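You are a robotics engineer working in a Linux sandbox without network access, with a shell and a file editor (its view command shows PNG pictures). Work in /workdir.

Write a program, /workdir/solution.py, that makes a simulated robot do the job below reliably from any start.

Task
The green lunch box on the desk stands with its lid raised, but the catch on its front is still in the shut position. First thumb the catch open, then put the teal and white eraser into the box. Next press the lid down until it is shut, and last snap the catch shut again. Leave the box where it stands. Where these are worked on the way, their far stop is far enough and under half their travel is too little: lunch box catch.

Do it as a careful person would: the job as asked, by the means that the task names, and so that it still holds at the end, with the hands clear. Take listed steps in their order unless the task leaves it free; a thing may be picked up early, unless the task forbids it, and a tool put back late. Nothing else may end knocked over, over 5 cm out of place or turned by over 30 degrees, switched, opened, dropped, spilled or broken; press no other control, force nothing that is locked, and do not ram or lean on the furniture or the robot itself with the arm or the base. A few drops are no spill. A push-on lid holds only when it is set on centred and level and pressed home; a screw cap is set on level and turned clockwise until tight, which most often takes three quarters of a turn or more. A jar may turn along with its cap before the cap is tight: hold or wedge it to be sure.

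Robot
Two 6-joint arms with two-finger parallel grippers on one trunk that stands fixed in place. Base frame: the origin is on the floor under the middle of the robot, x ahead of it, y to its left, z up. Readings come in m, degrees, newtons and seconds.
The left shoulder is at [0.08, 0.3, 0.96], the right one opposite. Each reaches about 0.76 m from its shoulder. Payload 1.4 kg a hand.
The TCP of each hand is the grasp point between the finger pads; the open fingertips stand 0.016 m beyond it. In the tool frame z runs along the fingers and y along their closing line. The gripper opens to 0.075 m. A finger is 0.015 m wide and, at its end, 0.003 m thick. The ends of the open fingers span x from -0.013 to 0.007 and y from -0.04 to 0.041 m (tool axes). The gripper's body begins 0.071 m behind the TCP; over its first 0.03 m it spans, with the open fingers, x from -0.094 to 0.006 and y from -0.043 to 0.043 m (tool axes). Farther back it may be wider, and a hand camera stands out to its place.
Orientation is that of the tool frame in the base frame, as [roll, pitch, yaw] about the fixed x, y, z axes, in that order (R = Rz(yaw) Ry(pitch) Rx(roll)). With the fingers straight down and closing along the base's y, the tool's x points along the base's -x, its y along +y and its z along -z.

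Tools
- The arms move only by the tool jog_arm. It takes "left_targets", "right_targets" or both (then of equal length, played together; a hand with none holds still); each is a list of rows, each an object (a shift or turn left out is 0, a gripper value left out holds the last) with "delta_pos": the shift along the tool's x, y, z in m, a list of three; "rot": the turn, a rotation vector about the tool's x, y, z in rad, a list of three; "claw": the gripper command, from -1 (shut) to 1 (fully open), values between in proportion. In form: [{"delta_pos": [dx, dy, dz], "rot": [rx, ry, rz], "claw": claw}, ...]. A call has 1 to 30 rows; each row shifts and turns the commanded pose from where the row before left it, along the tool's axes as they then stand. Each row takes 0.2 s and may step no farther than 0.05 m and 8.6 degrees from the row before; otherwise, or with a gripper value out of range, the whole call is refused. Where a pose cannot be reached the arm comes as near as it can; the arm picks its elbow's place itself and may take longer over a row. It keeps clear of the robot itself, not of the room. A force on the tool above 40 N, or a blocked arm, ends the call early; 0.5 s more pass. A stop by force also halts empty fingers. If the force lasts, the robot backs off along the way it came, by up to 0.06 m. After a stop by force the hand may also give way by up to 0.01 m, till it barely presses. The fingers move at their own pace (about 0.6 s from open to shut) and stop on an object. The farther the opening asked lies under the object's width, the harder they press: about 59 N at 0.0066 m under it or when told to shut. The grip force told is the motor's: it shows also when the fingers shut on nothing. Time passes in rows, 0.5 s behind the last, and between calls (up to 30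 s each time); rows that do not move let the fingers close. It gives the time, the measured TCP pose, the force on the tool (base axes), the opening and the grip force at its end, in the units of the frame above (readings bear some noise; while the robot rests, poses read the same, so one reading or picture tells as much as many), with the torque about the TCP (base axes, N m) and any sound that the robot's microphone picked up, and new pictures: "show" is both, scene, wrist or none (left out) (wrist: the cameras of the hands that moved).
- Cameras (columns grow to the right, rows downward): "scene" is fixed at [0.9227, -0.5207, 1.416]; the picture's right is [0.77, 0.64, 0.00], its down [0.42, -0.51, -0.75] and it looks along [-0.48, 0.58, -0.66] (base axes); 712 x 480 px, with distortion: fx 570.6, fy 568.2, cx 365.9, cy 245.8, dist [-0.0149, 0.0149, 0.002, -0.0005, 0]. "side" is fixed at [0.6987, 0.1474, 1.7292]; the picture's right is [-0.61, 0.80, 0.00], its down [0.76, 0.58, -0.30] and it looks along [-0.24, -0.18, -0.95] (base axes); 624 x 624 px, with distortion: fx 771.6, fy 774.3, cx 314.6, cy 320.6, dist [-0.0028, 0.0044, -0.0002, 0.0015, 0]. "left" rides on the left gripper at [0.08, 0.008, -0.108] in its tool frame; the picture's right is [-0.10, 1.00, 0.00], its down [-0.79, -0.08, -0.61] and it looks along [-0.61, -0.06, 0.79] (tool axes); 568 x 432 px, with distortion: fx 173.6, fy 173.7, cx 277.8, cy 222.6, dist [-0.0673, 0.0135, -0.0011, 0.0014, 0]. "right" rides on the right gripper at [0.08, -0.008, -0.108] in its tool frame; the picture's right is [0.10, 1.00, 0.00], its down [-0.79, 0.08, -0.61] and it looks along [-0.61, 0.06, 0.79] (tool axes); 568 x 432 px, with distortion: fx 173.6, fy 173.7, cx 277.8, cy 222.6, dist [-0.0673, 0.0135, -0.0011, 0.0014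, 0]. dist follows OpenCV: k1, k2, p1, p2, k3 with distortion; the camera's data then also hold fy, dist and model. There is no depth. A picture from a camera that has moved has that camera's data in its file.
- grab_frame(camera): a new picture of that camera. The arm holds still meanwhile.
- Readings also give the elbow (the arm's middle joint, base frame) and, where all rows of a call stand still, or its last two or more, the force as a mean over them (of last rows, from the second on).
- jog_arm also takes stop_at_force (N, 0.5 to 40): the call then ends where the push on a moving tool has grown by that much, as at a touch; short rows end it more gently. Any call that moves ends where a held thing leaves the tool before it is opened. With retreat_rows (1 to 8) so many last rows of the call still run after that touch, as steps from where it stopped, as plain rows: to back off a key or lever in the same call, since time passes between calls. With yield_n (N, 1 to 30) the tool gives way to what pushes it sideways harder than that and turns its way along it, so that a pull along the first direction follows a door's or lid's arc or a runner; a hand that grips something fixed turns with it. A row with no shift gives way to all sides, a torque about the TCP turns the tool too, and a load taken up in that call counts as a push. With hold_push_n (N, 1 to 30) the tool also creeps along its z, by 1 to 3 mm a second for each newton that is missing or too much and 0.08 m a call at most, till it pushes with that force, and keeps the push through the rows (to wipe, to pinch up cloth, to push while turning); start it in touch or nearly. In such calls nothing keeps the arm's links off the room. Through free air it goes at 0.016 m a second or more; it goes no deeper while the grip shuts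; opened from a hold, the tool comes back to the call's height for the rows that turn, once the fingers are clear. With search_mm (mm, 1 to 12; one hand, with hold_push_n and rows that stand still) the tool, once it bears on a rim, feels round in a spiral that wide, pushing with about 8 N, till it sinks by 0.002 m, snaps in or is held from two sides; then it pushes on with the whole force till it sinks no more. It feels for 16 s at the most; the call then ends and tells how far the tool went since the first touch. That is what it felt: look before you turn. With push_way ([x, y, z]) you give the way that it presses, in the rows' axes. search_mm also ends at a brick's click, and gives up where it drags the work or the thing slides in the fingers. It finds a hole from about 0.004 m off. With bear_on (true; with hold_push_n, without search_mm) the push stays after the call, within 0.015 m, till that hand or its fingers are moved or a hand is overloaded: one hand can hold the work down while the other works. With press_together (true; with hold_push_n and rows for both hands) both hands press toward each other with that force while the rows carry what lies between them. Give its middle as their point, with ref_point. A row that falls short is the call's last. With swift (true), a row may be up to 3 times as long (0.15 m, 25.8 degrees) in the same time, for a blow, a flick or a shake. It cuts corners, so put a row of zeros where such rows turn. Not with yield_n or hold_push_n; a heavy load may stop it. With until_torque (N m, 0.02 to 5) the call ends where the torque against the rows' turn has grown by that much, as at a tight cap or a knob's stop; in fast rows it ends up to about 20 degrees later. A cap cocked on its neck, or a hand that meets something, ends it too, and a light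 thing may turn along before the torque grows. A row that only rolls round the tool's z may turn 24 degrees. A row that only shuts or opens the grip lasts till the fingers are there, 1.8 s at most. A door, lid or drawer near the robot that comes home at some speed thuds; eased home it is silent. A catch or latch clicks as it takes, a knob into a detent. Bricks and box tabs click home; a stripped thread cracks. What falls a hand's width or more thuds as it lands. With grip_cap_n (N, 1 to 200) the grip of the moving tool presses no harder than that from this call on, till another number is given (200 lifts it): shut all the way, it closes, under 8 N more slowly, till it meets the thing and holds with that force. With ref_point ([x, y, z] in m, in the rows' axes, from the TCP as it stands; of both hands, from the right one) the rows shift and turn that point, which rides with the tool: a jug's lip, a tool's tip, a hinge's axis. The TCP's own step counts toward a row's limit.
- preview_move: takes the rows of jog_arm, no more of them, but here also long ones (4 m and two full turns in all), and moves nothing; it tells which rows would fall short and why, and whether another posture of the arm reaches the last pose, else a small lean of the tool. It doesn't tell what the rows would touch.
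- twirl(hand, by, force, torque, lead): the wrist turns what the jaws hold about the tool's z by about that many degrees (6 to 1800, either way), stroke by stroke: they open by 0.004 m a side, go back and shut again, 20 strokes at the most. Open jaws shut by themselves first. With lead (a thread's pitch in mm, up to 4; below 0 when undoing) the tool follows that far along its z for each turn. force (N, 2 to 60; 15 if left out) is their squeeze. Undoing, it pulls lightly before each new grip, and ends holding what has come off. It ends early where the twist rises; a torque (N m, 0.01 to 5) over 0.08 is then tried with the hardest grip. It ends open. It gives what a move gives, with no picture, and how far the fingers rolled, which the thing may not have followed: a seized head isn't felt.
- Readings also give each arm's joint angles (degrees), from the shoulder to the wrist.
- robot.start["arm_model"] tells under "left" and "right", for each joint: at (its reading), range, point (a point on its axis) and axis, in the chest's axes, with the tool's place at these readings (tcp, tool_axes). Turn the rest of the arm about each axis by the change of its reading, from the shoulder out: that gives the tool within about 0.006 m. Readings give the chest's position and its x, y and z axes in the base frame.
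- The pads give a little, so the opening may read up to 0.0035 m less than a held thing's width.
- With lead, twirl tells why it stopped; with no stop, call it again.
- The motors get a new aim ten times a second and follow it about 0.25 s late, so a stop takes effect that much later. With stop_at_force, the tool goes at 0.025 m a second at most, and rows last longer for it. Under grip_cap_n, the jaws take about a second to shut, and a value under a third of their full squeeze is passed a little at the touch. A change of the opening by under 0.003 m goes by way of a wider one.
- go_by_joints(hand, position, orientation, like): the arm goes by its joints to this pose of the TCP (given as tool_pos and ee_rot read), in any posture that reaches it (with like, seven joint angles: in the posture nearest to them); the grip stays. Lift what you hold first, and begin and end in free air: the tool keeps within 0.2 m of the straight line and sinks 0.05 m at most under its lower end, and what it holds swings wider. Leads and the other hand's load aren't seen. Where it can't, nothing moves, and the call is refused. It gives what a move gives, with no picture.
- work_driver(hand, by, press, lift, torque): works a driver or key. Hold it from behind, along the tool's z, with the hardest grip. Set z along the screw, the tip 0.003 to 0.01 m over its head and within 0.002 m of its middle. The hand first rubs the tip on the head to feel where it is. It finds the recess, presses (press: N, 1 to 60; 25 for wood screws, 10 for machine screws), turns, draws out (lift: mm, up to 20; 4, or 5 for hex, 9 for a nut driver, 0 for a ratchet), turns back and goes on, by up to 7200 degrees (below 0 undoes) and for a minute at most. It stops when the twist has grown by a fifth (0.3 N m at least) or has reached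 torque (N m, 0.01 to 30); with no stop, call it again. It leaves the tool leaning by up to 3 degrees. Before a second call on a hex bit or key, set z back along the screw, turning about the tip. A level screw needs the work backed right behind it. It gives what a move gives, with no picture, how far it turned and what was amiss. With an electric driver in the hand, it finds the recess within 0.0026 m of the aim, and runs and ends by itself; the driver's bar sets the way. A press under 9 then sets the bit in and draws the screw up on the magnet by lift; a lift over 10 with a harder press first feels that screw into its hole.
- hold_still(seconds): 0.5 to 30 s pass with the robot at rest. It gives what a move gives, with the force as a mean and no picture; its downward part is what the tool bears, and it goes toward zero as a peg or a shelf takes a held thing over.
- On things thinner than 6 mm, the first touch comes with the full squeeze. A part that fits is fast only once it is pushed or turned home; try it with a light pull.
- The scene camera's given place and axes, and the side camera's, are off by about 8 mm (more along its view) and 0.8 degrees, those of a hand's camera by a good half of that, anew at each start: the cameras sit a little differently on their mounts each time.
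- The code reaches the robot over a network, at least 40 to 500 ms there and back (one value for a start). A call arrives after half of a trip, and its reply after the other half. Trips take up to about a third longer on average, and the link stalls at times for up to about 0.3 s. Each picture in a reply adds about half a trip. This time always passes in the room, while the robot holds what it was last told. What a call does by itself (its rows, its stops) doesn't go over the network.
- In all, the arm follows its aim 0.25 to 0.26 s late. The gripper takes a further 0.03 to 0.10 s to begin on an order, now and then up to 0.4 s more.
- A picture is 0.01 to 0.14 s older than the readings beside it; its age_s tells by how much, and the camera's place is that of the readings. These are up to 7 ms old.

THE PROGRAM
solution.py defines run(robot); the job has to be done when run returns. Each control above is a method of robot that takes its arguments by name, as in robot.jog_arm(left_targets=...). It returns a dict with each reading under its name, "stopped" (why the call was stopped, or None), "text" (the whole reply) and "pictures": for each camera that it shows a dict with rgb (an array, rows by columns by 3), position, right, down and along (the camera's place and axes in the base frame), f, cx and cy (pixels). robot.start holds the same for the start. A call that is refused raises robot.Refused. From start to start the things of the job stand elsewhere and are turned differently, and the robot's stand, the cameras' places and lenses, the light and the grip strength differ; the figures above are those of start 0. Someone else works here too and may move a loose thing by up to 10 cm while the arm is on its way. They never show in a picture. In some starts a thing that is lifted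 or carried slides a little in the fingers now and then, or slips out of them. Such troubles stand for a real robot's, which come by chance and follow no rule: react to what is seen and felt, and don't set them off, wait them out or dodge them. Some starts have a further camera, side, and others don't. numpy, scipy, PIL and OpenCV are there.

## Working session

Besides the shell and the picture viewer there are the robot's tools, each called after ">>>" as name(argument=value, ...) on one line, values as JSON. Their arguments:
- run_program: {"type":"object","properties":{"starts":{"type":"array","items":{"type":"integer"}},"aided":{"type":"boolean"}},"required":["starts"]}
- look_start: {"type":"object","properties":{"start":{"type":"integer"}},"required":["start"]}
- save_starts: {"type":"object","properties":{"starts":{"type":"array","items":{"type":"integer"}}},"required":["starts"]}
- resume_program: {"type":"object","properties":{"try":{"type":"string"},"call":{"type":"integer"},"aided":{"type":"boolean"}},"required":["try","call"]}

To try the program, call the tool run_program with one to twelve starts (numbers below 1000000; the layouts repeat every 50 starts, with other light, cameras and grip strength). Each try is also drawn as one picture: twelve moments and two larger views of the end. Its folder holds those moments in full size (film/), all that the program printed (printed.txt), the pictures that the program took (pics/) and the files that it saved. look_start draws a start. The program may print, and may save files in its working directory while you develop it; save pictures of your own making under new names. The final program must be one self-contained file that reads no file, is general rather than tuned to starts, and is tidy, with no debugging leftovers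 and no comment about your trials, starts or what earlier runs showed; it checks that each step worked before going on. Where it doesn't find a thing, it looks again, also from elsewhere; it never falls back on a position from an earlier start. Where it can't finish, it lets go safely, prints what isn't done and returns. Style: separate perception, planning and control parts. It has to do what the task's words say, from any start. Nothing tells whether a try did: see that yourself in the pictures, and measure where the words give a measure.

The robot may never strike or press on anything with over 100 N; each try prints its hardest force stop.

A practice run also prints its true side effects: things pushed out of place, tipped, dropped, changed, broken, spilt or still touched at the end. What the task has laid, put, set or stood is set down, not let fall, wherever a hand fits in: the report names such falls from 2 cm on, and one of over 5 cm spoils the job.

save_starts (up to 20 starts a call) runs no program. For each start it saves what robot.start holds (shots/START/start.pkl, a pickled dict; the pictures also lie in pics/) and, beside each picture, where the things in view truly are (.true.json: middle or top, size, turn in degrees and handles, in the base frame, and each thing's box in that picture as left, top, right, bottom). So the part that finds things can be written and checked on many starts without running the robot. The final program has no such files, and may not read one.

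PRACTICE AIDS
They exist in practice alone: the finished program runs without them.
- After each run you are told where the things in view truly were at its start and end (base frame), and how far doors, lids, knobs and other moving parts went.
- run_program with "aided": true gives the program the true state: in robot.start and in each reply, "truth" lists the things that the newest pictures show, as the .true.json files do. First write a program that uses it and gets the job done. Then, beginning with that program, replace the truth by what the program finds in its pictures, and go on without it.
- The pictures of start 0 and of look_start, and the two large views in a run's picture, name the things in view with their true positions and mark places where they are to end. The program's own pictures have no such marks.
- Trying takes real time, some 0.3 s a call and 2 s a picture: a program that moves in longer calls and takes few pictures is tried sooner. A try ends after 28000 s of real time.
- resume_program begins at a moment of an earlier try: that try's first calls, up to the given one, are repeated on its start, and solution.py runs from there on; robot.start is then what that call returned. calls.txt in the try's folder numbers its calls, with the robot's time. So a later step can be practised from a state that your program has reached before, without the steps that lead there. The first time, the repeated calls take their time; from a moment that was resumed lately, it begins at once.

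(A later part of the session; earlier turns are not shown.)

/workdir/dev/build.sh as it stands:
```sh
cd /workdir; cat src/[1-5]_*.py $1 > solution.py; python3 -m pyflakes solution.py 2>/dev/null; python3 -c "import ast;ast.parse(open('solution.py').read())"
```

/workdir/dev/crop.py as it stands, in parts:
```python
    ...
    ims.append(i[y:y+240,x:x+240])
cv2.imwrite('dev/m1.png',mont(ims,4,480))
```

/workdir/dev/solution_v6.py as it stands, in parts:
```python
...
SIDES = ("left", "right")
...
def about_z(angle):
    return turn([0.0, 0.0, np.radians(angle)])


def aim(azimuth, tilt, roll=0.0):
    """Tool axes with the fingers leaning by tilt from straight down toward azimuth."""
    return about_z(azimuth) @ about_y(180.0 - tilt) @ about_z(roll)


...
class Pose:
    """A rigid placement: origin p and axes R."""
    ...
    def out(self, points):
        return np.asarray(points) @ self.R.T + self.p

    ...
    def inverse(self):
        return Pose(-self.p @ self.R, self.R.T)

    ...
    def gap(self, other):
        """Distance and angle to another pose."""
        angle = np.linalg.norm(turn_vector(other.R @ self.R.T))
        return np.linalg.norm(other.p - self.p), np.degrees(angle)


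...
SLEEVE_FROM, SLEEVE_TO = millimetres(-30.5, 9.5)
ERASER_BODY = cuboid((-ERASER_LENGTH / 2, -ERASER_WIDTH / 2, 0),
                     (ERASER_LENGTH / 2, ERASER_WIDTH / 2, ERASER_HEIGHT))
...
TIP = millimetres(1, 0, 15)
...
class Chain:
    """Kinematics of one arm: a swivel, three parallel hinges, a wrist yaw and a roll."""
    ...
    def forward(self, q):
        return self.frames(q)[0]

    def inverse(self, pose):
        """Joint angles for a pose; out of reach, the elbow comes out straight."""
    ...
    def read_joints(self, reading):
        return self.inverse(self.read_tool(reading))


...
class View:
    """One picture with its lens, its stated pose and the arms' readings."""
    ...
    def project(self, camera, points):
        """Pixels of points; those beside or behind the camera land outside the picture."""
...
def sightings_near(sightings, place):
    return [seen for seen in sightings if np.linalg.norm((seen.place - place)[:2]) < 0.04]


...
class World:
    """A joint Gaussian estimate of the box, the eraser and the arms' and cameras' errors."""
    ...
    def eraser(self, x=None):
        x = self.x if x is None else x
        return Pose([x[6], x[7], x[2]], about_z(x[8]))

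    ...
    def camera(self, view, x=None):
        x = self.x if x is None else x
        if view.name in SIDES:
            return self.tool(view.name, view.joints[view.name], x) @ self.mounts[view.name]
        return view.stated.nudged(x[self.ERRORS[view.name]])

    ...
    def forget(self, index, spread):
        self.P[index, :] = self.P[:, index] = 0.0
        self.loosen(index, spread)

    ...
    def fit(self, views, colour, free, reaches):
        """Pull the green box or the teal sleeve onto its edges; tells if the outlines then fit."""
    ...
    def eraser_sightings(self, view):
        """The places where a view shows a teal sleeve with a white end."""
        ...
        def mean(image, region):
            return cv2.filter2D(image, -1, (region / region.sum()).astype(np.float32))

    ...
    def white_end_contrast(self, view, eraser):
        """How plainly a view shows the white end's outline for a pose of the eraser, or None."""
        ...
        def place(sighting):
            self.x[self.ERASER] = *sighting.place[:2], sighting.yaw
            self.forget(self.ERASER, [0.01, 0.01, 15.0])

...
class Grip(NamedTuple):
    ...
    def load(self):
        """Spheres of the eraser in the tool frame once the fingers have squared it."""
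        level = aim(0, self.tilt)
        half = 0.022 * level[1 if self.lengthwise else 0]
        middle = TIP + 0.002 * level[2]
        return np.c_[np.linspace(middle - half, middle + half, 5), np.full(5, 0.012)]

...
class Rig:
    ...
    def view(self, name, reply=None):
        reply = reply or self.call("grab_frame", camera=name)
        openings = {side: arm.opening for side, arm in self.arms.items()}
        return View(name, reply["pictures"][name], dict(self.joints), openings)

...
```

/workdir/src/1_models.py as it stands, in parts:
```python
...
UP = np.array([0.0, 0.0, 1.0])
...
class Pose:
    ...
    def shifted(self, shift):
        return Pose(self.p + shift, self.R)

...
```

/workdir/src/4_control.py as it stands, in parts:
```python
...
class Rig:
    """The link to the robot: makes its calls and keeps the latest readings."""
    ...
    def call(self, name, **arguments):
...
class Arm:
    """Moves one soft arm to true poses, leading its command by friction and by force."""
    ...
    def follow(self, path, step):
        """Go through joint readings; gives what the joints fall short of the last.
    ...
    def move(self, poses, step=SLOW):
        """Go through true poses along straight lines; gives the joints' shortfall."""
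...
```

```bash
cd /workdir && cat > solution.py <<'E'
def run(robot):
    print(robot.start.get('text','')[:600])
    r=robot.hold_still(seconds=6)
    print({k:r[k] for k in r if k.startswith('left') and k.endswith(('tool_pos','ee_rot','wrist_force','angles'))})
E
sed -n 1,329p src/2_perception.py
```

```text
# --------------------------------------------------------------------------------------
# Perception
# --------------------------------------------------------------------------------------

def tint(rgb, colour):
    """How green or teal each pixel is: in grey levels, and relative to its brightness."""
    r, g, b = np.moveaxis(rgb.astype(np.float32), -1, 0)
    if colour == "green":
        strength = g - np.maximum(r, b)
    else:
        strength = g - r - 1.5 * np.maximum(0, np.abs(b - g) - 0.15 * g)
    return strength, strength / (g + 15)


def whiteness(rgb):
    """The logarithm of each pixel's darkest channel, so that differences ignore shade."""
    return np.log(rgb.min(2) + 20.0)


class View:
    """One picture with its lens, its stated pose and the arms' readings."""

    def __init__(self, name, picture, joints, openings):
        self.name, self.joints, self.openings = name, joints, openings
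        self.rgb = picture["rgb"]
        axes = np.array([picture["right"], picture["down"], picture["along"]]).T
        self.stated = Pose(picture["position"], squared(axes))
        self.focal = np.array([picture["f"], picture.get("fy", picture["f"])])
        self.centre = np.array([picture["cx"], picture["cy"]])
        self.distortion = np.array(picture.get("dist", np.zeros(5)), float)
        self.tints = {colour: tint(self.rgb, colour) for colour in ("green", "teal")}
        self.free = np.ones(self.rgb.shape[:2], bool)

    def project(self, camera, points):
        """Pixels of points; those beside or behind the camera land outside the picture."""
        local = camera.into(points)
        depth = np.maximum(local[:, 2], np.hypot(local[:, 0], local[:, 1]) / 3.0 + 1e-6)
        x, y = local[:, 0] / depth, local[:, 1] / depth
        k1, k2, p1, p2, k3 = self.distortion
        r = x * x + y * y
        gain = 1 + r * (k1 + r * (k2 + r * k3))
        bent = np.c_[x * gain + 2 * p1 * x * y + p2 * (r + 2 * x * x),
                     y * gain + 2 * p2 * x * y + p1 * (r + 2 * y * y)]
        return bent * self.focal + self.centre

    def paint(self, camera, solids):
        """Mask of the pixels that convex solids cover."""
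        mask = np.zeros(self.free.shape, np.uint8)
        for corners in solids:
            if camera.into(corners)[:, 2].max() > 0.01:
                pixels = np.round(16 * self.project(camera, corners)).astype(np.int32)
                cv2.fillConvexPoly(mask, cv2.convexHull(pixels), 1, shift=4)
        return mask.view(bool)

    def shows(self, pixels):
        """Which pixels lie in the picture and are not covered by the robot."""
        return map_coordinates(self.free, pixels.T[::-1], order=0)


def cross_sections(image, pixels, normals, offsets):
    at = pixels[:, None] + offsets[None, :, None] * normals[:, None]
    return map_coordinates(image, [at[..., 1], at[..., 0]], order=1, cval=np.nan)


def normals_of(pixels, further):
    along = unit(further - pixels)
    return np.c_[along[:, 1], -along[:, 0]]


def peak_offsets(slope, score, offsets):
    """Sub-pixel place of the slope's peak where each row scores best, and that score."""
    rows, best = np.arange(len(slope)), np.clip(score.argmax(1), 1, len(offsets) - 2)
    a, b, c = slope[rows, best - 1], slope[rows, best], slope[rows, best + 1]
    share = np.clip(0.5 * (a - c) / np.minimum(a - 2 * b + c, -1e-6), -1, 1)
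    return offsets[best] + share * (offsets[1] - offsets[0]), score[rows, best]


def robust_step(residuals, x, prior, covariance, free, noise, outlier):
    """One Gauss-Newton step on x[free] under a Gaussian prior; gives state and covariance."""
    r, spread = residuals(x), np.sqrt(np.diag(covariance))
    J = np.zeros((len(r), len(x)))
    for k in free:
        J[:, k] = (residuals(x + 0.01 * spread[k] * np.eye(len(x))[k]) - r) / 0.01
    information = np.linalg.inv(covariance / np.outer(spread, spread))
    step = np.zeros(len(x))
    for _ in range(5):
        weight = 1 / (1 + ((r + J @ step) / outlier) ** 2) / noise ** 2
        after = np.linalg.inv(J.T @ (J * weight[:, None]) + information)
        step = -after @ (J.T @ (weight * r) + information @ ((x - prior) / spread))
    return x + step * spread, after * np.outer(spread, spread)


class Outline:
    """Points along the silhouette of a union of convex solids, as a camera sees it."""

    SPACING = 4.0
    TINT_LIMITS = {"green": (0.1, 0.1), "teal": (0.06, 0.16)}

    def __init__(self, view, camera, solids):
        samples, fences = [], []
        for corners in solids:
            rays = unit(corners - camera.p)
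            ahead = unit(rays.mean(0))
            down = unit(np.cross(ahead, camera.R[:, 0]))
            flat = rays @ np.array([np.cross(down, ahead), down, ahead]).T
            flat = flat[:, :2] / np.maximum(flat[:, 2:], 0.02)
            first = cv2.convexHull(flat.astype(np.float32), returnPoints=False).ravel()
            second = np.roll(first, -1)
            fence = np.cross(rays[first], rays[second])
            length = np.r_[0, np.cumsum(np.linalg.norm(fence, axis=1) * view.focal[0])]
            at = np.arange(self.SPACING / 2, length[-1], self.SPACING)
            k = np.searchsorted(length, at) - 1
            samples.append((first[k], second[k], (at - length[k]) / np.diff(length)[k]))
            fences.append(unit(fence))
        starts = np.cumsum([0] + [len(corners) for corners in solids])
        self.first = np.concatenate([s[0] + n for s, n in zip(samples, starts)])
        self.second = np.concatenate([s[1] + n for s, n in zip(samples, starts)])
        self.share = np.concatenate([s[2] for s in samples])
        owner = np.repeat(np.arange(len(solids)), [len(s[0]) for s in samples])
        points = self.points(solids)
        keep, rays = view.shows(view.project(camera, points)), unit(points - camera.p)
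        for k, fence in enumerate(fences):
            keep &= (owner == k) | ((rays @ fence.T).min(1) < -1.0 / view.focal[0])
        self.keep(keep)
        self.count = keep.sum()

    def keep(self, chosen):
        self.first, self.second = self.first[chosen], self.second[chosen]
        self.share = self.share[chosen]

    def points(self, solids, further=0.0):
        corners, share = np.vstack(solids), self.share[:, None] + further
        return corners[self.first] * (1 - share) + corners[self.second] * share

    def in_picture(self, view, camera, solids):
        """The points' pixels, and the outward normals there."""
        pixels = view.project(camera, self.points(solids))
        return pixels, normals_of(pixels, view.project(camera, self.points(solids, 0.01)))

    def match(self, view, camera, solids, colour, reach):
        """Keep the points that have the colour's edge within reach, and note the edges."""
        pixels, normals = self.in_picture(view, camera, solids)
        offsets = np.arange(-reach - 3, reach + 3.01, 0.5)
        strength, relative = (cross_sections(image, pixels, normals, offsets)
                              for image in view.tints[colour])
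        slope = -gaussian_filter1d(np.nan_to_num(strength), 1.5, axis=1, order=1)[:, 6:-6]
        inside, outside, offsets = relative[:, :-12], relative[:, 12:], offsets[6:-6]
        least_inside, most_outside = self.TINT_LIMITS[colour]
        border = (inside > least_inside) & (outside < most_outside) & (inside - outside > 0.1)
        score = border * slope * np.exp(-0.5 * (offsets / reach) ** 2)
        found, score = peak_offsets(slope, score, offsets)
        edges = pixels + found[:, None] * normals
        good = (score > 0.7) & view.shows(edges)
        self.keep(good)
        self.edges, self.normals = edges[good], normals[good]

    def misses(self, view, camera, solids):
        pixels = view.project(camera, self.points(solids))
        return ((pixels - self.edges) * self.normals).sum(1)


def finger_edge_points(opening, further=0.0):
    points = np.vstack([a + (b - a) * (np.linspace(0.08, 0.92, count)[:, None] + further)
                        for a, b, count in FINGER_EDGES]) + [0, opening / 2, 0]
    return np.vstack([points, points * [1, -1, 1]])


def calibrate_mount(views, stated):
    """A hand camera's pose in its tool frame, from its fingers at several openings."""
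    points = [finger_edge_points(view.openings[view.name]) for view in views]
    images = [np.sqrt(view.rgb.astype(np.float32) + 5) for view in views]

    def finger_slopes(k, camera, offsets):
        view = views[k]
        pixels = view.project(camera, points[k])
        further = finger_edge_points(view.openings[view.name], 0.01)
        normals = normals_of(pixels, view.project(camera, further))
        slopes = np.nan_to_num(np.linalg.norm(
            [[gaussian_filter1d(cross_sections(image[..., c], pixels, normals, offsets),
                                1.5, axis=1, order=1) for c in range(3)]
             for image in images], axis=1))
        background = np.median(np.delete(slopes, k, axis=0), axis=0)
        return pixels, normals, slopes[k], np.maximum(slopes[k] - background, 0)

    offsets = np.arange(-45, 45.01, 0.5)
    grid = np.array(list(itertools.product(np.arange(-0.016, 0.0161, 0.001), repeat=3)))
    score = np.zeros(len(grid))
    for k, view in enumerate(views):
        pixels, normals, _, own = finger_slopes(k, stated, offsets)
        rates = np.array([((view.project(stated.shifted(shift), points[k]) - pixels)
                           * normals).sum(1) / 0.001 for shift in 0.001 * np.eye(3)])
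        index = np.clip(np.round(2 * (grid @ rates - offsets[0])), 0, len(offsets) - 1)
        score += (own / (own + 0.15))[np.arange(len(own)), index.astype(int)].mean(1)

    x = np.r_[grid[score.argmax()], 0, 0, 0]
    covariance = np.diag([0.005] * 3 + [0.005] * 3) ** 2
    offsets = np.arange(-5, 5.01, 0.5)
    for _ in range(5):
        marks = []
        for k in range(len(views)):
            pixels, normals, slope, own = finger_slopes(k, stated.nudged(x), offsets)
            found, score = peak_offsets(slope, own * np.exp(-0.5 * (offsets / 2.5) ** 2),
                                        offsets)
            marks.append((pixels + found[:, None] * normals, normals, score > 0.04))

        def residuals(x):
            return np.concatenate(
                [((view.project(stated.nudged(x), at) - edges) * normals).sum(1)[good]
                 for view, at, (edges, normals, good) in zip(views, points, marks)])

        x = robust_step(residuals, x, np.zeros(6), covariance, range(6), 1.0, 0.7)[0]
    return stated.nudged(x)


class Sighting(NamedTuple):
    """A place where a view shows something like the eraser."""

    score: float
    place: np.ndarray
    yaw: float
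    view: View


def large_patches(mask, area):
    """The patches of a mask that have over so many cells or run out of its edge."""
    framed = np.pad(np.uint8(mask), 1, constant_values=1)
    _, patches, stats, _ = cv2.connectedComponentsWithStats(framed)
    large = (patches > 0) & (stats[patches, cv2.CC_STAT_AREA] > area)
    return (large | (patches == patches[0, 0]))[1:-1, 1:-1]


def sightings_near(sightings, place):
    return [seen for seen in sightings if np.linalg.norm((seen.place - place)[:2]) < 0.04]


def support(sightings):
    return sum(seen.score for seen in sightings)


class World:
    """A joint Gaussian estimate of the box, the eraser and the arms' and cameras' errors."""

    BOX, LID, CATCH, ERASER = [0, 1, 2, 3], 4, 5, [6, 7, 8]
    ERRORS = {"left": list(range(9, 18)), "right": list(range(18, 27)),
              "scene": list(range(27, 33)), "side": list(range(33, 39))}
    ARM_SPREAD = [0.7, 0.7, 0.7, 2.0, 2.0, 2.0, 0.003, 0.003, 0.003]
    CAMERA_SPREAD = [0.008, 0.008, 0.008, 0.012, 0.012, 0.012]

    def __init__(self, chains):
        self.chains, self.mounts = chains, {}
        self.x = np.zeros(39)
        self.x[2], self.x[self.LID] = DESK_HEIGHT, 75.0
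        self.P = np.diag([0.05, 0.05, 0.004, 20, 10, 10, 0.05, 0.05, 20]
                         + 2 * self.ARM_SPREAD + 2 * self.CAMERA_SPREAD) ** 2

    @property
    def lid(self):
        return self.x[self.LID]

    @property
    def catch(self):
        return self.x[self.CATCH]

    @property
    def desk(self):
        return self.x[2]

    @property
    def box_yaw(self):
        return self.x[3]

    def box(self, x=None):
        x = self.x if x is None else x
        return Pose(x[:3], about_z(x[3]))

    def eraser(self, x=None):
        x = self.x if x is None else x
        return Pose([x[6], x[7], x[2]], about_z(x[8]))

    def tool(self, side, q, x=None):
        """Where a tool truly is when its joints read q."""
        error = (self.x if x is None else x)[self.ERRORS[side]]
        return self.chains[side].forward(q + error[:6]).shifted(error[6:])

    def joints_for(self, side, pose):
        """The joint readings at which a tool truly has a pose."""
        error = self.x[self.ERRORS[side]]
        return self.chains[side].inverse(pose.shifted(-error[6:])) - error[:6]

    def camera(self, view, x=None):
        x = self.x if x is None else x
        if view.name in SIDES:
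            return self.tool(view.name, view.joints[view.name], x) @ self.mounts[view.name]
        return view.stated.nudged(x[self.ERRORS[view.name]])

    def in_box(self, points):
        """Whether points lie over the floor of the box."""
        return np.all(np.abs(self.box().into(points)[..., :2]) < (0.062, 0.098), axis=-1)

    def saved(self):
        return self.x.copy(), self.P.copy()

    def restore(self, saved):
        self.x, self.P = saved[0].copy(), saved[1].copy()

    def forget(self, index, spread):
        self.P[index, :] = self.P[:, index] = 0.0
        self.loosen(index, spread)

    def loosen(self, index, spread):
        self.P[index, index] += np.square(spread)

    def arm_moved(self, side, change):
        travel = np.abs(change)
        self.loosen(self.ERRORS[side], np.r_[0.05 + 0.01 * travel,
                                             np.full(3, 2e-4 + 1e-5 * travel.sum())])

    def box_touched(self):
        self.loosen(self.BOX, [0.004, 0.004, 0.0, 2.0])

    def mask_robot(self, view):
        """Mark the pixels in which an arm may hide the things."""
        parts, rim = [], np.vstack([np.eye(3), -np.eye(3)])
        for side in SIDES:
            tool = self.tool(side, view.joints[side])
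            hand = finger_spheres(view.openings[side]) + [PALM, WRIST[1:3]]
            if side != view.name:
                hand += [WRIST, CAMERA_STALK]
                parts += self.chains[side].link_spheres(view.joints[side])
```

>>> resume_program(try="060_start817", call=62)

```text
start 817: the program ran to its end; ended at 168 s after 1 calls; force stops 0; side effects: eraser is still touched; picture: runs/064_start817/film.png
truly, at the start (base frame, m): lunch box catch middle [0.456, -0.19, 0.807], turned to 0.0 degrees (shut 0.0, open 80.0); eraser middle [0.577, 0.029, 0.766], turned -115.0 degrees; lunch box middle [0.533, -0.203, 0.781], turned -100.0 degrees; lunch box lid middle [0.606, -0.216, 0.881], turned to 75.0 degrees (shut 0.0, open 105.0); coin middle [0.7, 0.2, 0.761], turned -90.0 degrees; tumbler middle [0.73, -0.32, 0.806], turned -90.0 degrees; rear wheel middle [0.739, 0.36, 0.766], turned to 0.0 degrees (shut 0.0, open 360.0); toy car middle [0.746, 0.34, 0.773], turned -70.0 degrees; front wheel middle [0.753, 0.32, 0.766], turned to 0.0 degrees (shut 0.0, open 360.0); coin middle [0.78, 0.2, 0.761], turned -90.0 degrees; sponge middle [0.72, -0.56, 0.778]; coin middle [0.79, 0.145, 0.761], turned -90.0 degrees; water bottle middle [0.83, -0.42, 0.866], turned -90.0 degrees
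truly, at the end (base frame, m): lunch box catch middle [0.444, -0.187, 0.787], turned to 80.0 degrees (shut 0.0, open 80.0); eraser middle [0.653, 0.098, 0.766], turned -105.0 degrees; lunch box middle [0.533, -0.203, 0.781], turned -100.0 degrees; lunch box lid middle [0.643, -0.223, 0.87], turned to 105.0 degrees (shut 0.0, open 105.0); coin middle [0.7, 0.2, 0.761], turned -90.0 degrees; coin middle [0.79, 0.145, 0.761], turned -90.0 degrees; coin middle [0.78, 0.2, 0.761], turned -90.0 degrees; pencil middle [0.806, 0.04, 0.764], turned -8.0 degrees; front wheel middle [0.753, 0.32, 0.766], turned to 0.0 degrees (shut 0.0, open 360.0); toy car middle [0.746, 0.34, 0.773], turned -70.0 degrees; rear wheel middle [0.739, 0.36, 0.766], turned to 0.0 degrees (shut 0.0, open 360.0); notebook middle [0.821, -0.1, 0.766], turned -86.0 degrees; letter block middle [0.856, 0.3, 0.777], turned -102.0 degrees; money tin middle [0.956, 0.13, 0.805], turned -90.0 degrees; letter block middle [0.946, 0.26, 0.777], turned -68.0 degrees; letter block middle [0.941, 0.345, 0.777], turned -85.0 degrees
truly, parts that move: lunch box catch turns from 0 (shut) to 80 (open) degrees: 0 at the start, 0 to 80 on the way, 80 at the end; lunch box lid turns from 0 (shut) to 105 (open) degrees: 75 at the start, 75 to 105 on the way, 105 at the end; rear wheel turns from 0 (shut) to 360 (open) degrees: 0 at the start, 0 to 0 on the way, 0 at the end; front wheel turns from 0 (shut) to 360 (open) degrees: 0 at the start, 0 to 0 on the way, 0 at the end
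time: 161.3
left_tool_pos: [0.6459, 0.106, 0.8278]
left_ee_rot: [173.6, 46.5, -167.7]
left_wrist_force: [-17.1, 7.6, 11.5]
left_ft_torque: [-0.46, 0.06, -0.23]
left_opening: 0.063
left_finger_force: 0.0
left_joint angles: [24.7, 65.1, 0.0, 47.3, 31.0, 121.5, 29.1]
left_elbow: [0.2947, 0.1908, 1.0731]
right_tool_pos: [0.3285, -0.353, 0.9275]
right_ee_rot: [180.0, 10.4, -177.9]
right_wrist_force: [2.6, -0.9, 0.7]
right_ft_torque: [0.04, -0.03, 0.02]
right_opening: 0.0521
right_finger_force: 0.1
right_joint angles: [-10.6, 1.5, 0.0, 114.2, 54.1, 87.7, -12.4]
right_elbow: [0.0859, -0.3057, 1.2253]
{'left_tool_pos': [0.6267, 0.1107, 0.7808], 'left_ee_rot': [169.2, 41.1, -171.6], 'left_wrist_force': [-10.3, 4.8, 1.2], 'left_joint angles': [24.9, 68.7, 0.0, 48.6, 32.1, 120.8, 28.8]}
```

```bash
cd /workdir && cp dev/solution_v6.py solution.py && cat > dev/z1.py <<'E'
import pickle,sys,numpy as np
sys.path.insert(0,'/workdir');from solution import *
np.set_printoptions(precision=1,suppress=True,linewidth=200)
d=pickle.load(open('runs/061_start817/log.pkl','rb'));ch=Chain(d['start'],'left')
print(ch.limits.T, 'straight',ch.inverse(Pose([1.2,.3,.9],aim(0,60))))
for p,e,q in (([0.639, 0.1136, 0.8285],[170.0, 41.9, -165.3],[24.5, 76.1, 22.8, 52.4, 123.4, 34.3]),([0.6459, 0.106, 0.8278],[173.6, 46.5, -167.7],[24.7, 65.1, 47.3, 31.0, 121.5, 29.1]),([0.6267, 0.1107, 0.7808],[169.2, 41.1, -171.6],[24.9, 68.7, 48.6, 32.1, 120.8, 28.8])):
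    print(ch.read_joints({'left_tool_pos':p,'left_ee_rot':e}),q,ch.forward(np.array(q)).out(TIP)*1000)
for r in (817,803,816):
    d=pickle.load(open(f'runs/061_start{r}/log.pkl','rb'));last={}
    print(r)
    for n,s,c,cmd,q,h,b,l in d['joints']:
        if s in last and c.startswith('se'):
            ch=Chain(d['start'],s);g=ch.forward(last[s]).gap(ch.forward(cmd))
            print(n,s[0],c[:26].ljust(26),'elbow',round(cmd[2]),'dq',cmd-last[s],f'{g[0]*1000:.0f}mm {g[1]:.0f}d')
        last[s]=cmd
E
python3 dev/z1.py | head -70
```

```text
[[-148.  -88.    2.  -88.    2. -118.]
 [ 173.  118.  175.   88.  178.  118.]] straight [ 0.  84.  13.8 22.3 90.   0. ]
[ 24.5  76.1  22.8  52.5 123.4  34.3] [24.5, 76.1, 22.8, 52.4, 123.4, 34.3] [647.6 118.6 817. ]
[ 24.7  65.1  47.4  30.9 121.5  29.1] [24.7, 65.1, 47.3, 31.0, 121.5, 29.1] [655.4 109.8 817.1]
[ 24.9  68.7  48.6  32.1 120.7  28.8] [24.9, 68.7, 48.6, 32.1, 120.8, 28.8] [635.3 114.7 769.5]
817
50 r se.pick.close_in.travel    elbow 43 dq [ 42.3  61.6 -69.9 -15.6  -6.4   3. ] 462mm 48d
53 r se.pick.close_in.travel    elbow 37 dq [ 0.4  3.8 -6.1  3.4  0.2 -0.6] 9mm 1d
56 r se.pick.close_in           elbow 45 dq [-0.2  1.9  8.  -9.8 -0.1  0.2] 52mm 0d
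58 r se.pick.close_in.travel    elbow 32 dq [ -9.5  -1.5 -13.4  18.3   1.8  -0.5] 125mm 11d
61 r se.pick.close_in           elbow 46 dq [  0.1  -0.1  13.9 -12.4  -1.2  -0.6] 62mm 2d
62 r se.pick.close_in           elbow 46 dq [-0.3 -1.3  0.5 -0.4  0.3 -0.1] 12mm 1d
63 r se.pick.close_in           elbow 46 dq [ 0.5 -0.4  0.   0.5 -0.1  0.2] 6mm 0d
64 r se.pick.close_in           elbow 45 dq [-0.4 -0.1 -1.6  0.8  0.   0.1] 11mm 1d
66 r se.pick.lower              elbow 47 dq [ 0.2  1.4  2.5 -3.1  0.1  0.5] 24mm 1d
67 r se.pick.lower              elbow 48 dq [-0.  -0.5  0.2 -0.   0.1 -0.3] 4mm 1d
68 r se.pick.lower              elbow 46 dq [-0.2  0.6 -1.   1.1 -0.  -0. ] 3mm 1d
69 r se.pick.lower              elbow 49 dq [ 0.2  2.1  2.4 -4.2  0.  -0. ] 29mm 0d
71 r se.pick                    elbow 40 dq [ 0.  -4.6 -9.2 12.6  0.  -0. ] 81mm 1d
72 r se.pick                    elbow 41 dq [ 0.  -0.1  1.  -1.  -0.  -0. ] 3mm 0d
73 r se.approach                elbow 100 dq [ -9.7 -34.7  58.9 -24.9   9.   15.6] 165mm 28d
78 r se.approach                elbow 97 dq [-0.6  4.7 -3.  -1.3  0.5  0.8] 24mm 2d
79 r se.set_down.lower          elbow 101 dq [ 0.   4.6  4.  -7.9 -0.7 -0.3] 46mm 1d
80 r se.set_down.lower          elbow 102 dq [-0.   2.4  1.9 -4.6  0.6  0. ] 22mm 1d
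82 r se.set_down                elbow 97 dq [ 0.  -8.4 -5.7 12.8  0.   0. ] 78mm 1d
84 r se.withdraw.park           elbow 115 dq [-22.9 -31.8  18.3  35.3  -3.8 -18. ] 268mm 22d
803
51 l se.pick.close_in.travel    elbow 39 dq [ 24.8  66.9 -76.7 -12.6 -31.1 -24.8] 423mm 69d
54 l se.pick.close_in.travel    elbow 65 dq [  6.6 -16.8  26.4  -3.4   1.7  -7.3] 92mm 12d
57 l se.pick.close_in.travel    elbow 76 dq [-1.4 -5.7 10.5 -7.9  2.4  6.1] 21mm 7d
60 l se.pick.close_in           elbow 80 dq [-0.2  5.1  4.4 -8.2 -0.7 -0.3] 58mm 1d
62 l se.pick.lower              elbow 81 dq [-0.2  1.2  0.7 -1.7  0.3 -0.4] 13mm 0d
63 l se.pick.lower              elbow 81 dq [ 0.5 -1.7  0.3  1.1 -0.  -0.1] 13mm 1d
64 l se.pick.lower              elbow 80 dq [-0.5  0.7 -1.2 -0.5 -0.   0.3] 8mm 1d
65 l se.pick.lower              elbow 81 dq [ 0.2  3.6  1.3 -4.5 -0.   0.1] 33mm 1d
67 l se.pick                    elbow 77 dq [ 0.  -8.3 -4.5 11.9  0.   0. ] 82mm 1d
68 l se.approach                elbow 55 dq [ 19.9  13.4 -21.5  -7.2  43.4  57.3] 152mm 51d
73 l se.approach                elbow 51 dq [-1.   3.6 -4.1  1.7 -1.3 -0.7] 19mm 1d
74 l se.approach                elbow 50 dq [-0.2  0.4 -1.  -0.5  0.3  0.5] 7mm 1d
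75 l se.approach                elbow 52 dq [ 0.3 -1.8  1.4 -1.1  0.  -0.2] 13mm 1d
76 l se.approach                elbow 52 dq [-0.1 -0.6  0.3  0.5  0.1  0. ] 4mm 0d
77 l se.set_down.lower          elbow 55 dq [ 0.   4.9  2.8 -6.8 -0.   0. ] 56mm 1d
78 l se.set_down.lower          elbow 55 dq [-0.   0.4  0.2  0.6  0.1 -0. ] 8mm 1d
79 l se.set_down.lower          elbow 56 dq [-0.   2.   1.1 -3.7 -0.  -0. ] 20mm 1d
81 l se.set_down                elbow 51 dq [ 0.  -6.6 -5.1 10.9  0.  -0. ] 80mm 1d
82 l se.set_down                elbow 50 dq [-0.   1.4 -0.8  0.7 -0.5  0. ] 13mm 1d
84 l se.withdraw.park           elbow 115 dq [-48.9 -62.1  64.5  31.  -15.2 -30.2] 510mm 37d
816
51 l se.pick.close_in.travel    elbow 42 dq [ 33.4  63.9 -70.8 -27.5  -5.7   8.4] 464mm 45d
54 l se.pick.close_in           elbow 42 dq [ -2.7   4.6  -0.1  -2.4 -10.4 -11.4] 42mm 12d
55 l se.pick.close_in           elbow 41 dq [ 0.1  0.8 -0.7  1.3 -0.1 -0.2] 8mm 1d
57 l se.pick.close_in.travel    elbow 42 dq [ 5.5 -7.1  0.9  1.7 19.  19.7] 67mm 22d
60 l se.pick.close_in.travel    elbow 37 dq [-3.7  4.  -5.6  3.2 -8.9 -8.5] 26mm 9d
63 l se.pick.close_in           elbow 45 dq [ 0.3  2.1  8.5 -9.8  0.7  0.6] 57mm 1d
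64 l se.pick.close_in           elbow 44 dq [ 0.  -1.8 -1.5  1.   0.5  0.3] 29mm 2d
66 l se.pick.lower              elbow 45 dq [ 0.   2.3  1.9 -2.4 -1.2 -0.8] 32mm 2d
67 l se.pick.lower              elbow 47 dq [-0.   2.3  1.5 -3.5  0.4 -0.3] 27mm 1d
69 l se.pick                    elbow 40 dq [-0.  -6.6 -6.4 10.9 -0.   0.2] 91mm 2d
70 l se.approach                elbow 53 dq [20.3 -6.3 13.  -5.1  8.4  8.5] 211mm 9d
75 l se.approach                elbow 46 dq [-0.9  4.2 -7.   1.7 -1.  -0.7] 17mm 1d
76 l se.set_down.lower          elbow 51 dq [ 0.2  2.9  4.9 -7.5  0.2  0.6] 47mm 1d
77 l se.set_down.lower          elbow 53 dq [-0.   1.8  1.9 -4.  -0.  -0.2] 23mm 0d
79 l se.set_down                elbow 47 dq [ 0.  -6.2 -6.  10.7  0.   0. ] 82mm 2d
81 l se.withdraw.park           elbow 111 dq [-52.1 -59.4  63.6  32.9  -2.7 -16.1] 537mm 51d
```

```bash
cd /workdir && cat > solution.py <<'E'
def run(robot):
    for k in range(24):
        r=robot.hold_still(seconds=0.5) if k%3==0 else robot.grab_frame(camera='left')
        if 'left_tool_pos' in r: print(r['time'],r['left_tool_pos'],r['left_joint angles'][1:5])
        else: print([round(v,4) for v in r['pictures']['left']['position']],r.get('time'))
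E
```

```text
(no output)
```

>>> resume_program(try="060_start817", call=62)

```text
start 817: the program ran to its end; ended at 178 s after 24 calls; force stops 0; side effects: eraser is still touched; picture: runs/065_start817/film.png
truly, at the start (base frame, m): lunch box catch middle [0.456, -0.19, 0.807], turned to 0.0 degrees (shut 0.0, open 80.0); eraser middle [0.577, 0.029, 0.766], turned -115.0 degrees; lunch box middle [0.533, -0.203, 0.781], turned -100.0 degrees; lunch box lid middle [0.606, -0.216, 0.881], turned to 75.0 degrees (shut 0.0, open 105.0); coin middle [0.7, 0.2, 0.761], turned -90.0 degrees; tumbler middle [0.73, -0.32, 0.806], turned -90.0 degrees; rear wheel middle [0.739, 0.36, 0.766], turned to 0.0 degrees (shut 0.0, open 360.0); toy car middle [0.746, 0.34, 0.773], turned -70.0 degrees; front wheel middle [0.753, 0.32, 0.766], turned to 0.0 degrees (shut 0.0, open 360.0); coin middle [0.78, 0.2, 0.761], turned -90.0 degrees; sponge middle [0.72, -0.56, 0.778]; coin middle [0.79, 0.145, 0.761], turned -90.0 degrees; water bottle middle [0.83, -0.42, 0.866], turned -90.0 degrees
truly, at the end (base frame, m): lunch box catch middle [0.444, -0.187, 0.787], turned to 80.0 degrees (shut 0.0, open 80.0); eraser middle [0.654, 0.098, 0.766], turned -105.0 degrees; lunch box middle [0.533, -0.203, 0.781], turned -100.0 degrees; lunch box lid middle [0.643, -0.223, 0.87], turned to 105.0 degrees (shut 0.0, open 105.0); coin middle [0.7, 0.2, 0.761], turned -90.0 degrees; coin middle [0.79, 0.145, 0.761], turned -90.0 degrees; coin middle [0.78, 0.2, 0.761], turned -90.0 degrees; pencil middle [0.806, 0.04, 0.764], turned -8.0 degrees; front wheel middle [0.753, 0.32, 0.766], turned to 0.0 degrees (shut 0.0, open 360.0); toy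 car middle [0.746, 0.34, 0.773], turned -70.0 degrees; rear wheel middle [0.739, 0.36, 0.766], turned to 0.0 degrees (shut 0.0, open 360.0); notebook middle [0.821, -0.1, 0.766], turned -86.0 degrees; letter block middle [0.856, 0.3, 0.777], turned -102.0 degrees; money tin middle [0.956, 0.13, 0.805], turned -90.0 degrees; letter block middle [0.946, 0.26, 0.777], turned -68.0 degrees; letter block middle [0.941, 0.345, 0.777], turned -85.0 degrees
truly, parts that move: lunch box catch turns from 0 (shut) to 80 (open) degrees: 0 at the start, 0 to 80 on the way, 80 at the end; lunch box lid turns from 0 (shut) to 105 (open) degrees: 75 at the start, 75 to 105 on the way, 105 at the end; rear wheel turns from 0 (shut) to 360 (open) degrees: 0 at the start, 0 to 0 on the way, 0 at the end; front wheel turns from 0 (shut) to 360 (open) degrees: 0 at the start, 0 to 0 on the way, 0 at the end
162.6 [0.627, 0.1149, 0.8136] [65.3, 0.0, 48.3, 35.3]
[np.float64(0.4937), np.float64(0.0839), np.float64(0.8355)] None
[np.float64(0.4911), np.float64(0.0838), np.float64(0.8243)] None
164.7 [0.6262, 0.1106, 0.7811] [68.7, 0.0, 48.7, 32.1]
[np.float64(0.4985), np.float64(0.0782), np.float64(0.8099)] None
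[np.float64(0.4985), np.float64(0.0782), np.float64(0.8099)] None
166.8 [0.6263, 0.1106, 0.781] [68.7, 0.0, 48.7, 32.1]
[np.float64(0.4987), np.float64(0.0782), np.float64(0.8099)] None
[np.float64(0.4987), np.float64(0.0782), np.float64(0.8099)] None
168.9 [0.6265, 0.1107, 0.781] [68.7, 0.0, 48.6, 32.1]
[np.float64(0.4988), np.float64(0.0783), np.float64(0.8099)] None
[np.float64(0.4989), np.float64(0.0783), np.float64(0.8099)] None
170.9 [0.6267, 0.1107, 0.781] [68.7, 0.0, 48.6, 32.1]
[np.float64(0.499), np.float64(0.0783), np.float64(0.8098)] None
[np.float64(0.499), np.float64(0.0783), np.float64(0.8098)] None
173.0 [0.6271, 0.1106, 0.7811] [68.7, 0.0, 48.6, 32.1]
[np.float64(0.4989), np.float64(0.0782), np.float64(0.8098)] None
[np.float64(0.499), np.float64(0.0783), np.float64(0.8098)] None
175.1 [0.6273, 0.1106, 0.7811] [68.8, 0.0, 48.5, 32.1]
[np.float64(0.4991), np.float64(0.0783), np.float64(0.8098)] None
[np.float64(0.4991), np.float64(0.0783), np.float64(0.8097)] None
177.2 [0.6274, 0.1107, 0.7811] [68.8, 0.0, 48.5, 32.1]
[np.float64(0.4992), np.float64(0.0783), np.float64(0.8097)] None
[np.float64(0.4992), np.float64(0.0783), np.float64(0.8097)] None
```

```bash
cd /workdir && cat > dev/t_swing.py <<'E'

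def run(robot):
    np.set_printoptions(precision=1, suppress=True, linewidth=220)
    rig=Rig(robot);arm=rig.arms['left'];ch=arm.chain
    top=arm.q.copy()
    low=ch.forward(np.array([24.9, 68.7, 48.6, 32.1, 120.8, 28.8])).shifted(0.035*UP)
    old=Arm.rows
    def watch(tag):
        z=[rig.reading['left_tool_pos'][2]]
        for _ in range(5): rig.call('hold_still',seconds=0.5);z.append(rig.reading['left_tool_pos'][2])
        print(tag,np.array(z)*1000,arm.q[1:4])
    for lim in (None,2.0,1.0):
        def rows(self,a,b,step):
            n=1 if lim is None else 1+int(np.abs(b-a)[:3].max()/lim)
            qs=np.linspace(a,b,n+1)
            return sum((old(self,u,v,step) for u,v in zip(qs,qs[1:])),[])
        Arm.rows=rows
        t=rig.reading['time']
        try: arm.move([low])
        except Retry as e: print(e)
        watch(f'down {lim} {rig.reading["time"]-t:.1f}s aim {low.p[2]*1000:.0f}')
        try: arm.follow([top],Arm.SLOW)
        except Retry as e: print(e)
        watch(f'up {lim}')
E
sh dev/build.sh dev/t_swing.py
```

```text
(no output)
```

>>> resume_program(try="060_start817", call=61)

```text
start 817: the program ran to its end; ended at 215 s after 36 calls; force stops 0; side effects: none; picture: runs/066_start817/film.png
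truly, at the start (base frame, m): lunch box catch middle [0.456, -0.19, 0.807], turned to 0.0 degrees (shut 0.0, open 80.0); eraser middle [0.577, 0.029, 0.766], turned -115.0 degrees; lunch box middle [0.533, -0.203, 0.781], turned -100.0 degrees; lunch box lid middle [0.606, -0.216, 0.881], turned to 75.0 degrees (shut 0.0, open 105.0); coin middle [0.7, 0.2, 0.761], turned -90.0 degrees; tumbler middle [0.73, -0.32, 0.806], turned -90.0 degrees; rear wheel middle [0.739, 0.36, 0.766], turned to 0.0 degrees (shut 0.0, open 360.0); toy car middle [0.746, 0.34, 0.773], turned -70.0 degrees; front wheel middle [0.753, 0.32, 0.766], turned to 0.0 degrees (shut 0.0, open 360.0); coin middle [0.78, 0.2, 0.761], turned -90.0 degrees; sponge middle [0.72, -0.56, 0.778]; coin middle [0.79, 0.145, 0.761], turned -90.0 degrees; water bottle middle [0.83, -0.42, 0.866], turned -90.0 degrees
truly, at the end (base frame, m): lunch box catch middle [0.444, -0.187, 0.787], turned to 80.0 degrees (shut 0.0, open 80.0); eraser middle [0.639, 0.103, 0.766], turned -124.0 degrees; lunch box middle [0.533, -0.203, 0.781], turned -100.0 degrees; lunch box lid middle [0.643, -0.223, 0.87], turned to 105.0 degrees (shut 0.0, open 105.0); coin middle [0.7, 0.2, 0.761], turned -90.0 degrees; coin middle [0.79, 0.145, 0.761], turned -90.0 degrees; coin middle [0.78, 0.2, 0.761], turned -90.0 degrees; pencil middle [0.806, 0.04, 0.764], turned -8.0 degrees; front wheel middle [0.753, 0.32, 0.766], turned to 0.0 degrees (shut 0.0, open 360.0); toy car middle [0.746, 0.34, 0.773], turned -70.0 degrees; rear wheel middle [0.739, 0.36, 0.766], turned to 0.0 degrees (shut 0.0, open 360.0); letter block middle [0.856, 0.3, 0.777], turned -102.0 degrees; notebook middle [0.821, -0.1, 0.766], turned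 -86.0 degrees; money tin middle [0.956, 0.13, 0.805], turned -90.0 degrees; letter block middle [0.946, 0.26, 0.777], turned -68.0 degrees; letter block middle [0.941, 0.345, 0.777], turned -85.0 degrees
truly, parts that move: lunch box catch turns from 0 (shut) to 80 (open) degrees: 0 at the start, 0 to 80 on the way, 80 at the end; lunch box lid turns from 0 (shut) to 105 (open) degrees: 75 at the start, 75 to 105 on the way, 105 at the end; rear wheel turns from 0 (shut) to 360 (open) degrees: 0 at the start, 0 to 0 on the way, 0 at the end; front wheel turns from 0 (shut) to 360 (open) degrees: 0 at the start, 0 to 0 on the way, 0 at the end
down None 1.8s aim 816 [831.5 845.3 839.2 841.9 841.9 841.9] [63.  47.  36.5]
up None [829.4 818.4 823.4 820.9 820.9 821. ] [76.7 22.9 52.9]
down 2.0 3.3s aim 816 [831.2 830.8 833.6 833.7 833.8 833.9] [63.6 47.2 36.7]
up 2.0 [823.8 831.  827.2 827.3 827.3 827.3] [76.6 22.  53.4]
down 1.0 5.7s aim 816 [817.5 820.  820.2 820.4 820.6 820.8] [64.8 47.2 37.4]
up 1.0 [804.9 827.7 825.  825.1 825.1 825.2] [77.3 20.9 54. ]
```

```bash
cd /workdir && cp dev/solution_v6.py solution.py && ls runs/*/log.pkl | wc -l && du -sh runs && ls dev && cat > dev/z2.py <<'E'
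import pickle,sys,glob,numpy as np,cv2
sys.path.insert(0,'/workdir');from solution import *
tiles=[]
for r in sys.argv[1:]:
    d=pickle.load(open(f'runs/{r}/log.pkl','rb'))
    w=World({s:Chain(d['start'],s) for s in SIDES})
    for e in d['log']:
        if e['kind']!='eraser' or not e['views'] or 'eraser' not in e['truth']: continue
        w.mounts={k:Pose(*m) for k,m in e['mounts'].items()};T=e['truth']['eraser']
        for v in e['views']:
            w.x,w.P=e['x'].copy(),e['P'].copy();view=View(**v)
            S=sightings_near(w.eraser_sightings(view),np.array(T['centre']))
            if not S: continue
            s=S[0];w.x[w.ERASER]=*s.place[:2],s.yaw;w.forget(w.ERASER,[.01,.01,15]);ok=w.fit([view],'teal',w.ERASER,(8,5,4,3,2))
            turned=w.eraser()@Pose([SLEEVE_FROM+SLEEVE_TO,0,0],about_z(180))
            c=[w.white_end_contrast(view,p) for p in (w.eraser(),turned)]
            err=(w.x[8]-T['yaw']+180)%360-180
            print(r,e['n'],view.name,ok,'err',round(err),c)
            cam=w.camera(view);px=view.project(cam,w.eraser().out(ERASER_BODY));m=px.mean(0);z=150/np.ptp(px,axis=0).max()/1.3
            im=cv2.warpAffine(view.rgb[...,::-1],np.array([[z,0,90-z*m[0]],[0,z,90-z*m[1]]]),(180,180))
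            cv2.putText(im,f'{r[9:]} {e["n"]} {view.name[:2]} {err:.0f}',(2,12),0,.45,(0,0,255),1);tiles.append(im)
while len(tiles)%7: tiles.append(tiles[0]*0)
cv2.imwrite('dev/m1.png',np.vstack([np.hstack(tiles[i:i+7]) for i in range(0,len(tiles),7)]))
E
python3 dev/z2.py 061_start803 061_start816
```

```text
52
1.5G	runs
build.sh
crop.py
crop2.py
data.py
dbg.py
dbgf.py
e1.py
e2.py
e3.py
e4.py
e5.py
e6.py
ed.py
er0.res
er1.res
es0.res
es1.res
fault.py
fault1.py
fm.py
fm2.py
force.py
g.pkl
jl.py
kin.py
lib0.py
lib1.py
m1.png
m2.png
mk.sh
mk0.txt
mk1.txt
mock.py
mont.py
only1.py
only3.py
ov.py
scan.py
solution_v1.py
solution_v2.py
solution_v3.py
solution_v4.py
solution_v5.py
solution_v6.py
summ.py
t1.py
t10.py
t2.py
t3.py
t4.py
t5.py
t6.py
t7.py
t8.py
t9.py
t_swing.py
tr.sh
u1.py
u10.py
u11.py
u12.py
u13.py
u14.py
u15.py
u16.py
u17.py
u18.py
u19.py
u2.py
u20.py
u21.py
u22.py
u23.py
u24.py
u25.py
u26.py
u3.py
u4.py
u5.py
u6.py
u7.py
u8.py
u9.py
v1.py
v2.py
v3.py
v4.py
v5.py
v6.py
v7.py
v8.py
v9.py
vis0.py
w0.py
w1.py
w10.py
w11.py
w12.py
w2.py
w3.py
w4.py
w5.py
w6.py
w7.py
w8.py
w9.py
x1.py
x2.py
x2b.py
x3.py
x4.py
x4b.py
x5.py
y1.py
y2.py
y3.py
y4.py
z1.py
061_start803 50 left False err 4 [np.float64(0.4283995737807418), np.float64(0.11701683454277467)]
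061_start803 50 right False err -16 [np.float64(0.4660165032302996), np.float64(0.09118856305672929)]
061_start803 50 scene True err -4 [np.float64(0.3509837457405517), np.float64(0.02316081674090853)]
061_start803 50 side True err 1 [np.float64(0.8559117009163648), np.float64(0.005780949738786045)]
061_start803 53 left True err -3 [np.float64(-0.13192401156585312), np.float64(0.25740301920246367)]
061_start803 56 left True err 0 [np.float64(0.7733035430423414), np.float64(0.2934065481935496)]
061_start803 59 left True err 0 [np.float64(0.7016010166424642), np.float64(0.26031224061904373)]
061_start803 61 left True err 0 [np.float64(0.7965179705795739), np.float64(0.229670738224808)]
061_start803 83 left True err 2 [np.float64(0.4687452839929366), np.float64(0.14765126229506284)]
061_start816 50 left False err -9 [np.float64(0.6396669233868679), np.float64(0.1818472953177468)]
061_start816 50 right False err -9 [np.float64(0.5560541208225376), np.float64(0.013862293878067552)]
061_start816 50 scene True err -1 [np.float64(0.597098682513059), np.float64(0.03400886834095861)]
061_start816 50 side True err 1 [np.float64(0.8777212688305424), np.float64(0.010954507725307039)]
061_start816 53 left False err 0 [np.float64(0.554868926759844), np.float64(0.02338202934054661)]
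061_start816 56 left True err -173 [np.float64(0.2774807519304859), np.float64(0.005879449140217208)]
061_start816 59 left True err -1 [np.float64(0.6882688145018485), np.float64(0.009910929997304585)]
061_start816 62 left True err 0 [np.float64(0.5718453329888048), np.float64(0.019063953863242257)]
061_start816 65 left True err -1 [np.float64(0.19958468390068043), np.float64(0.20559287195575476)]
061_start816 80 left True err 0 [np.float64(0.7835365682610292), np.float64(0.012113448234643887)]
```

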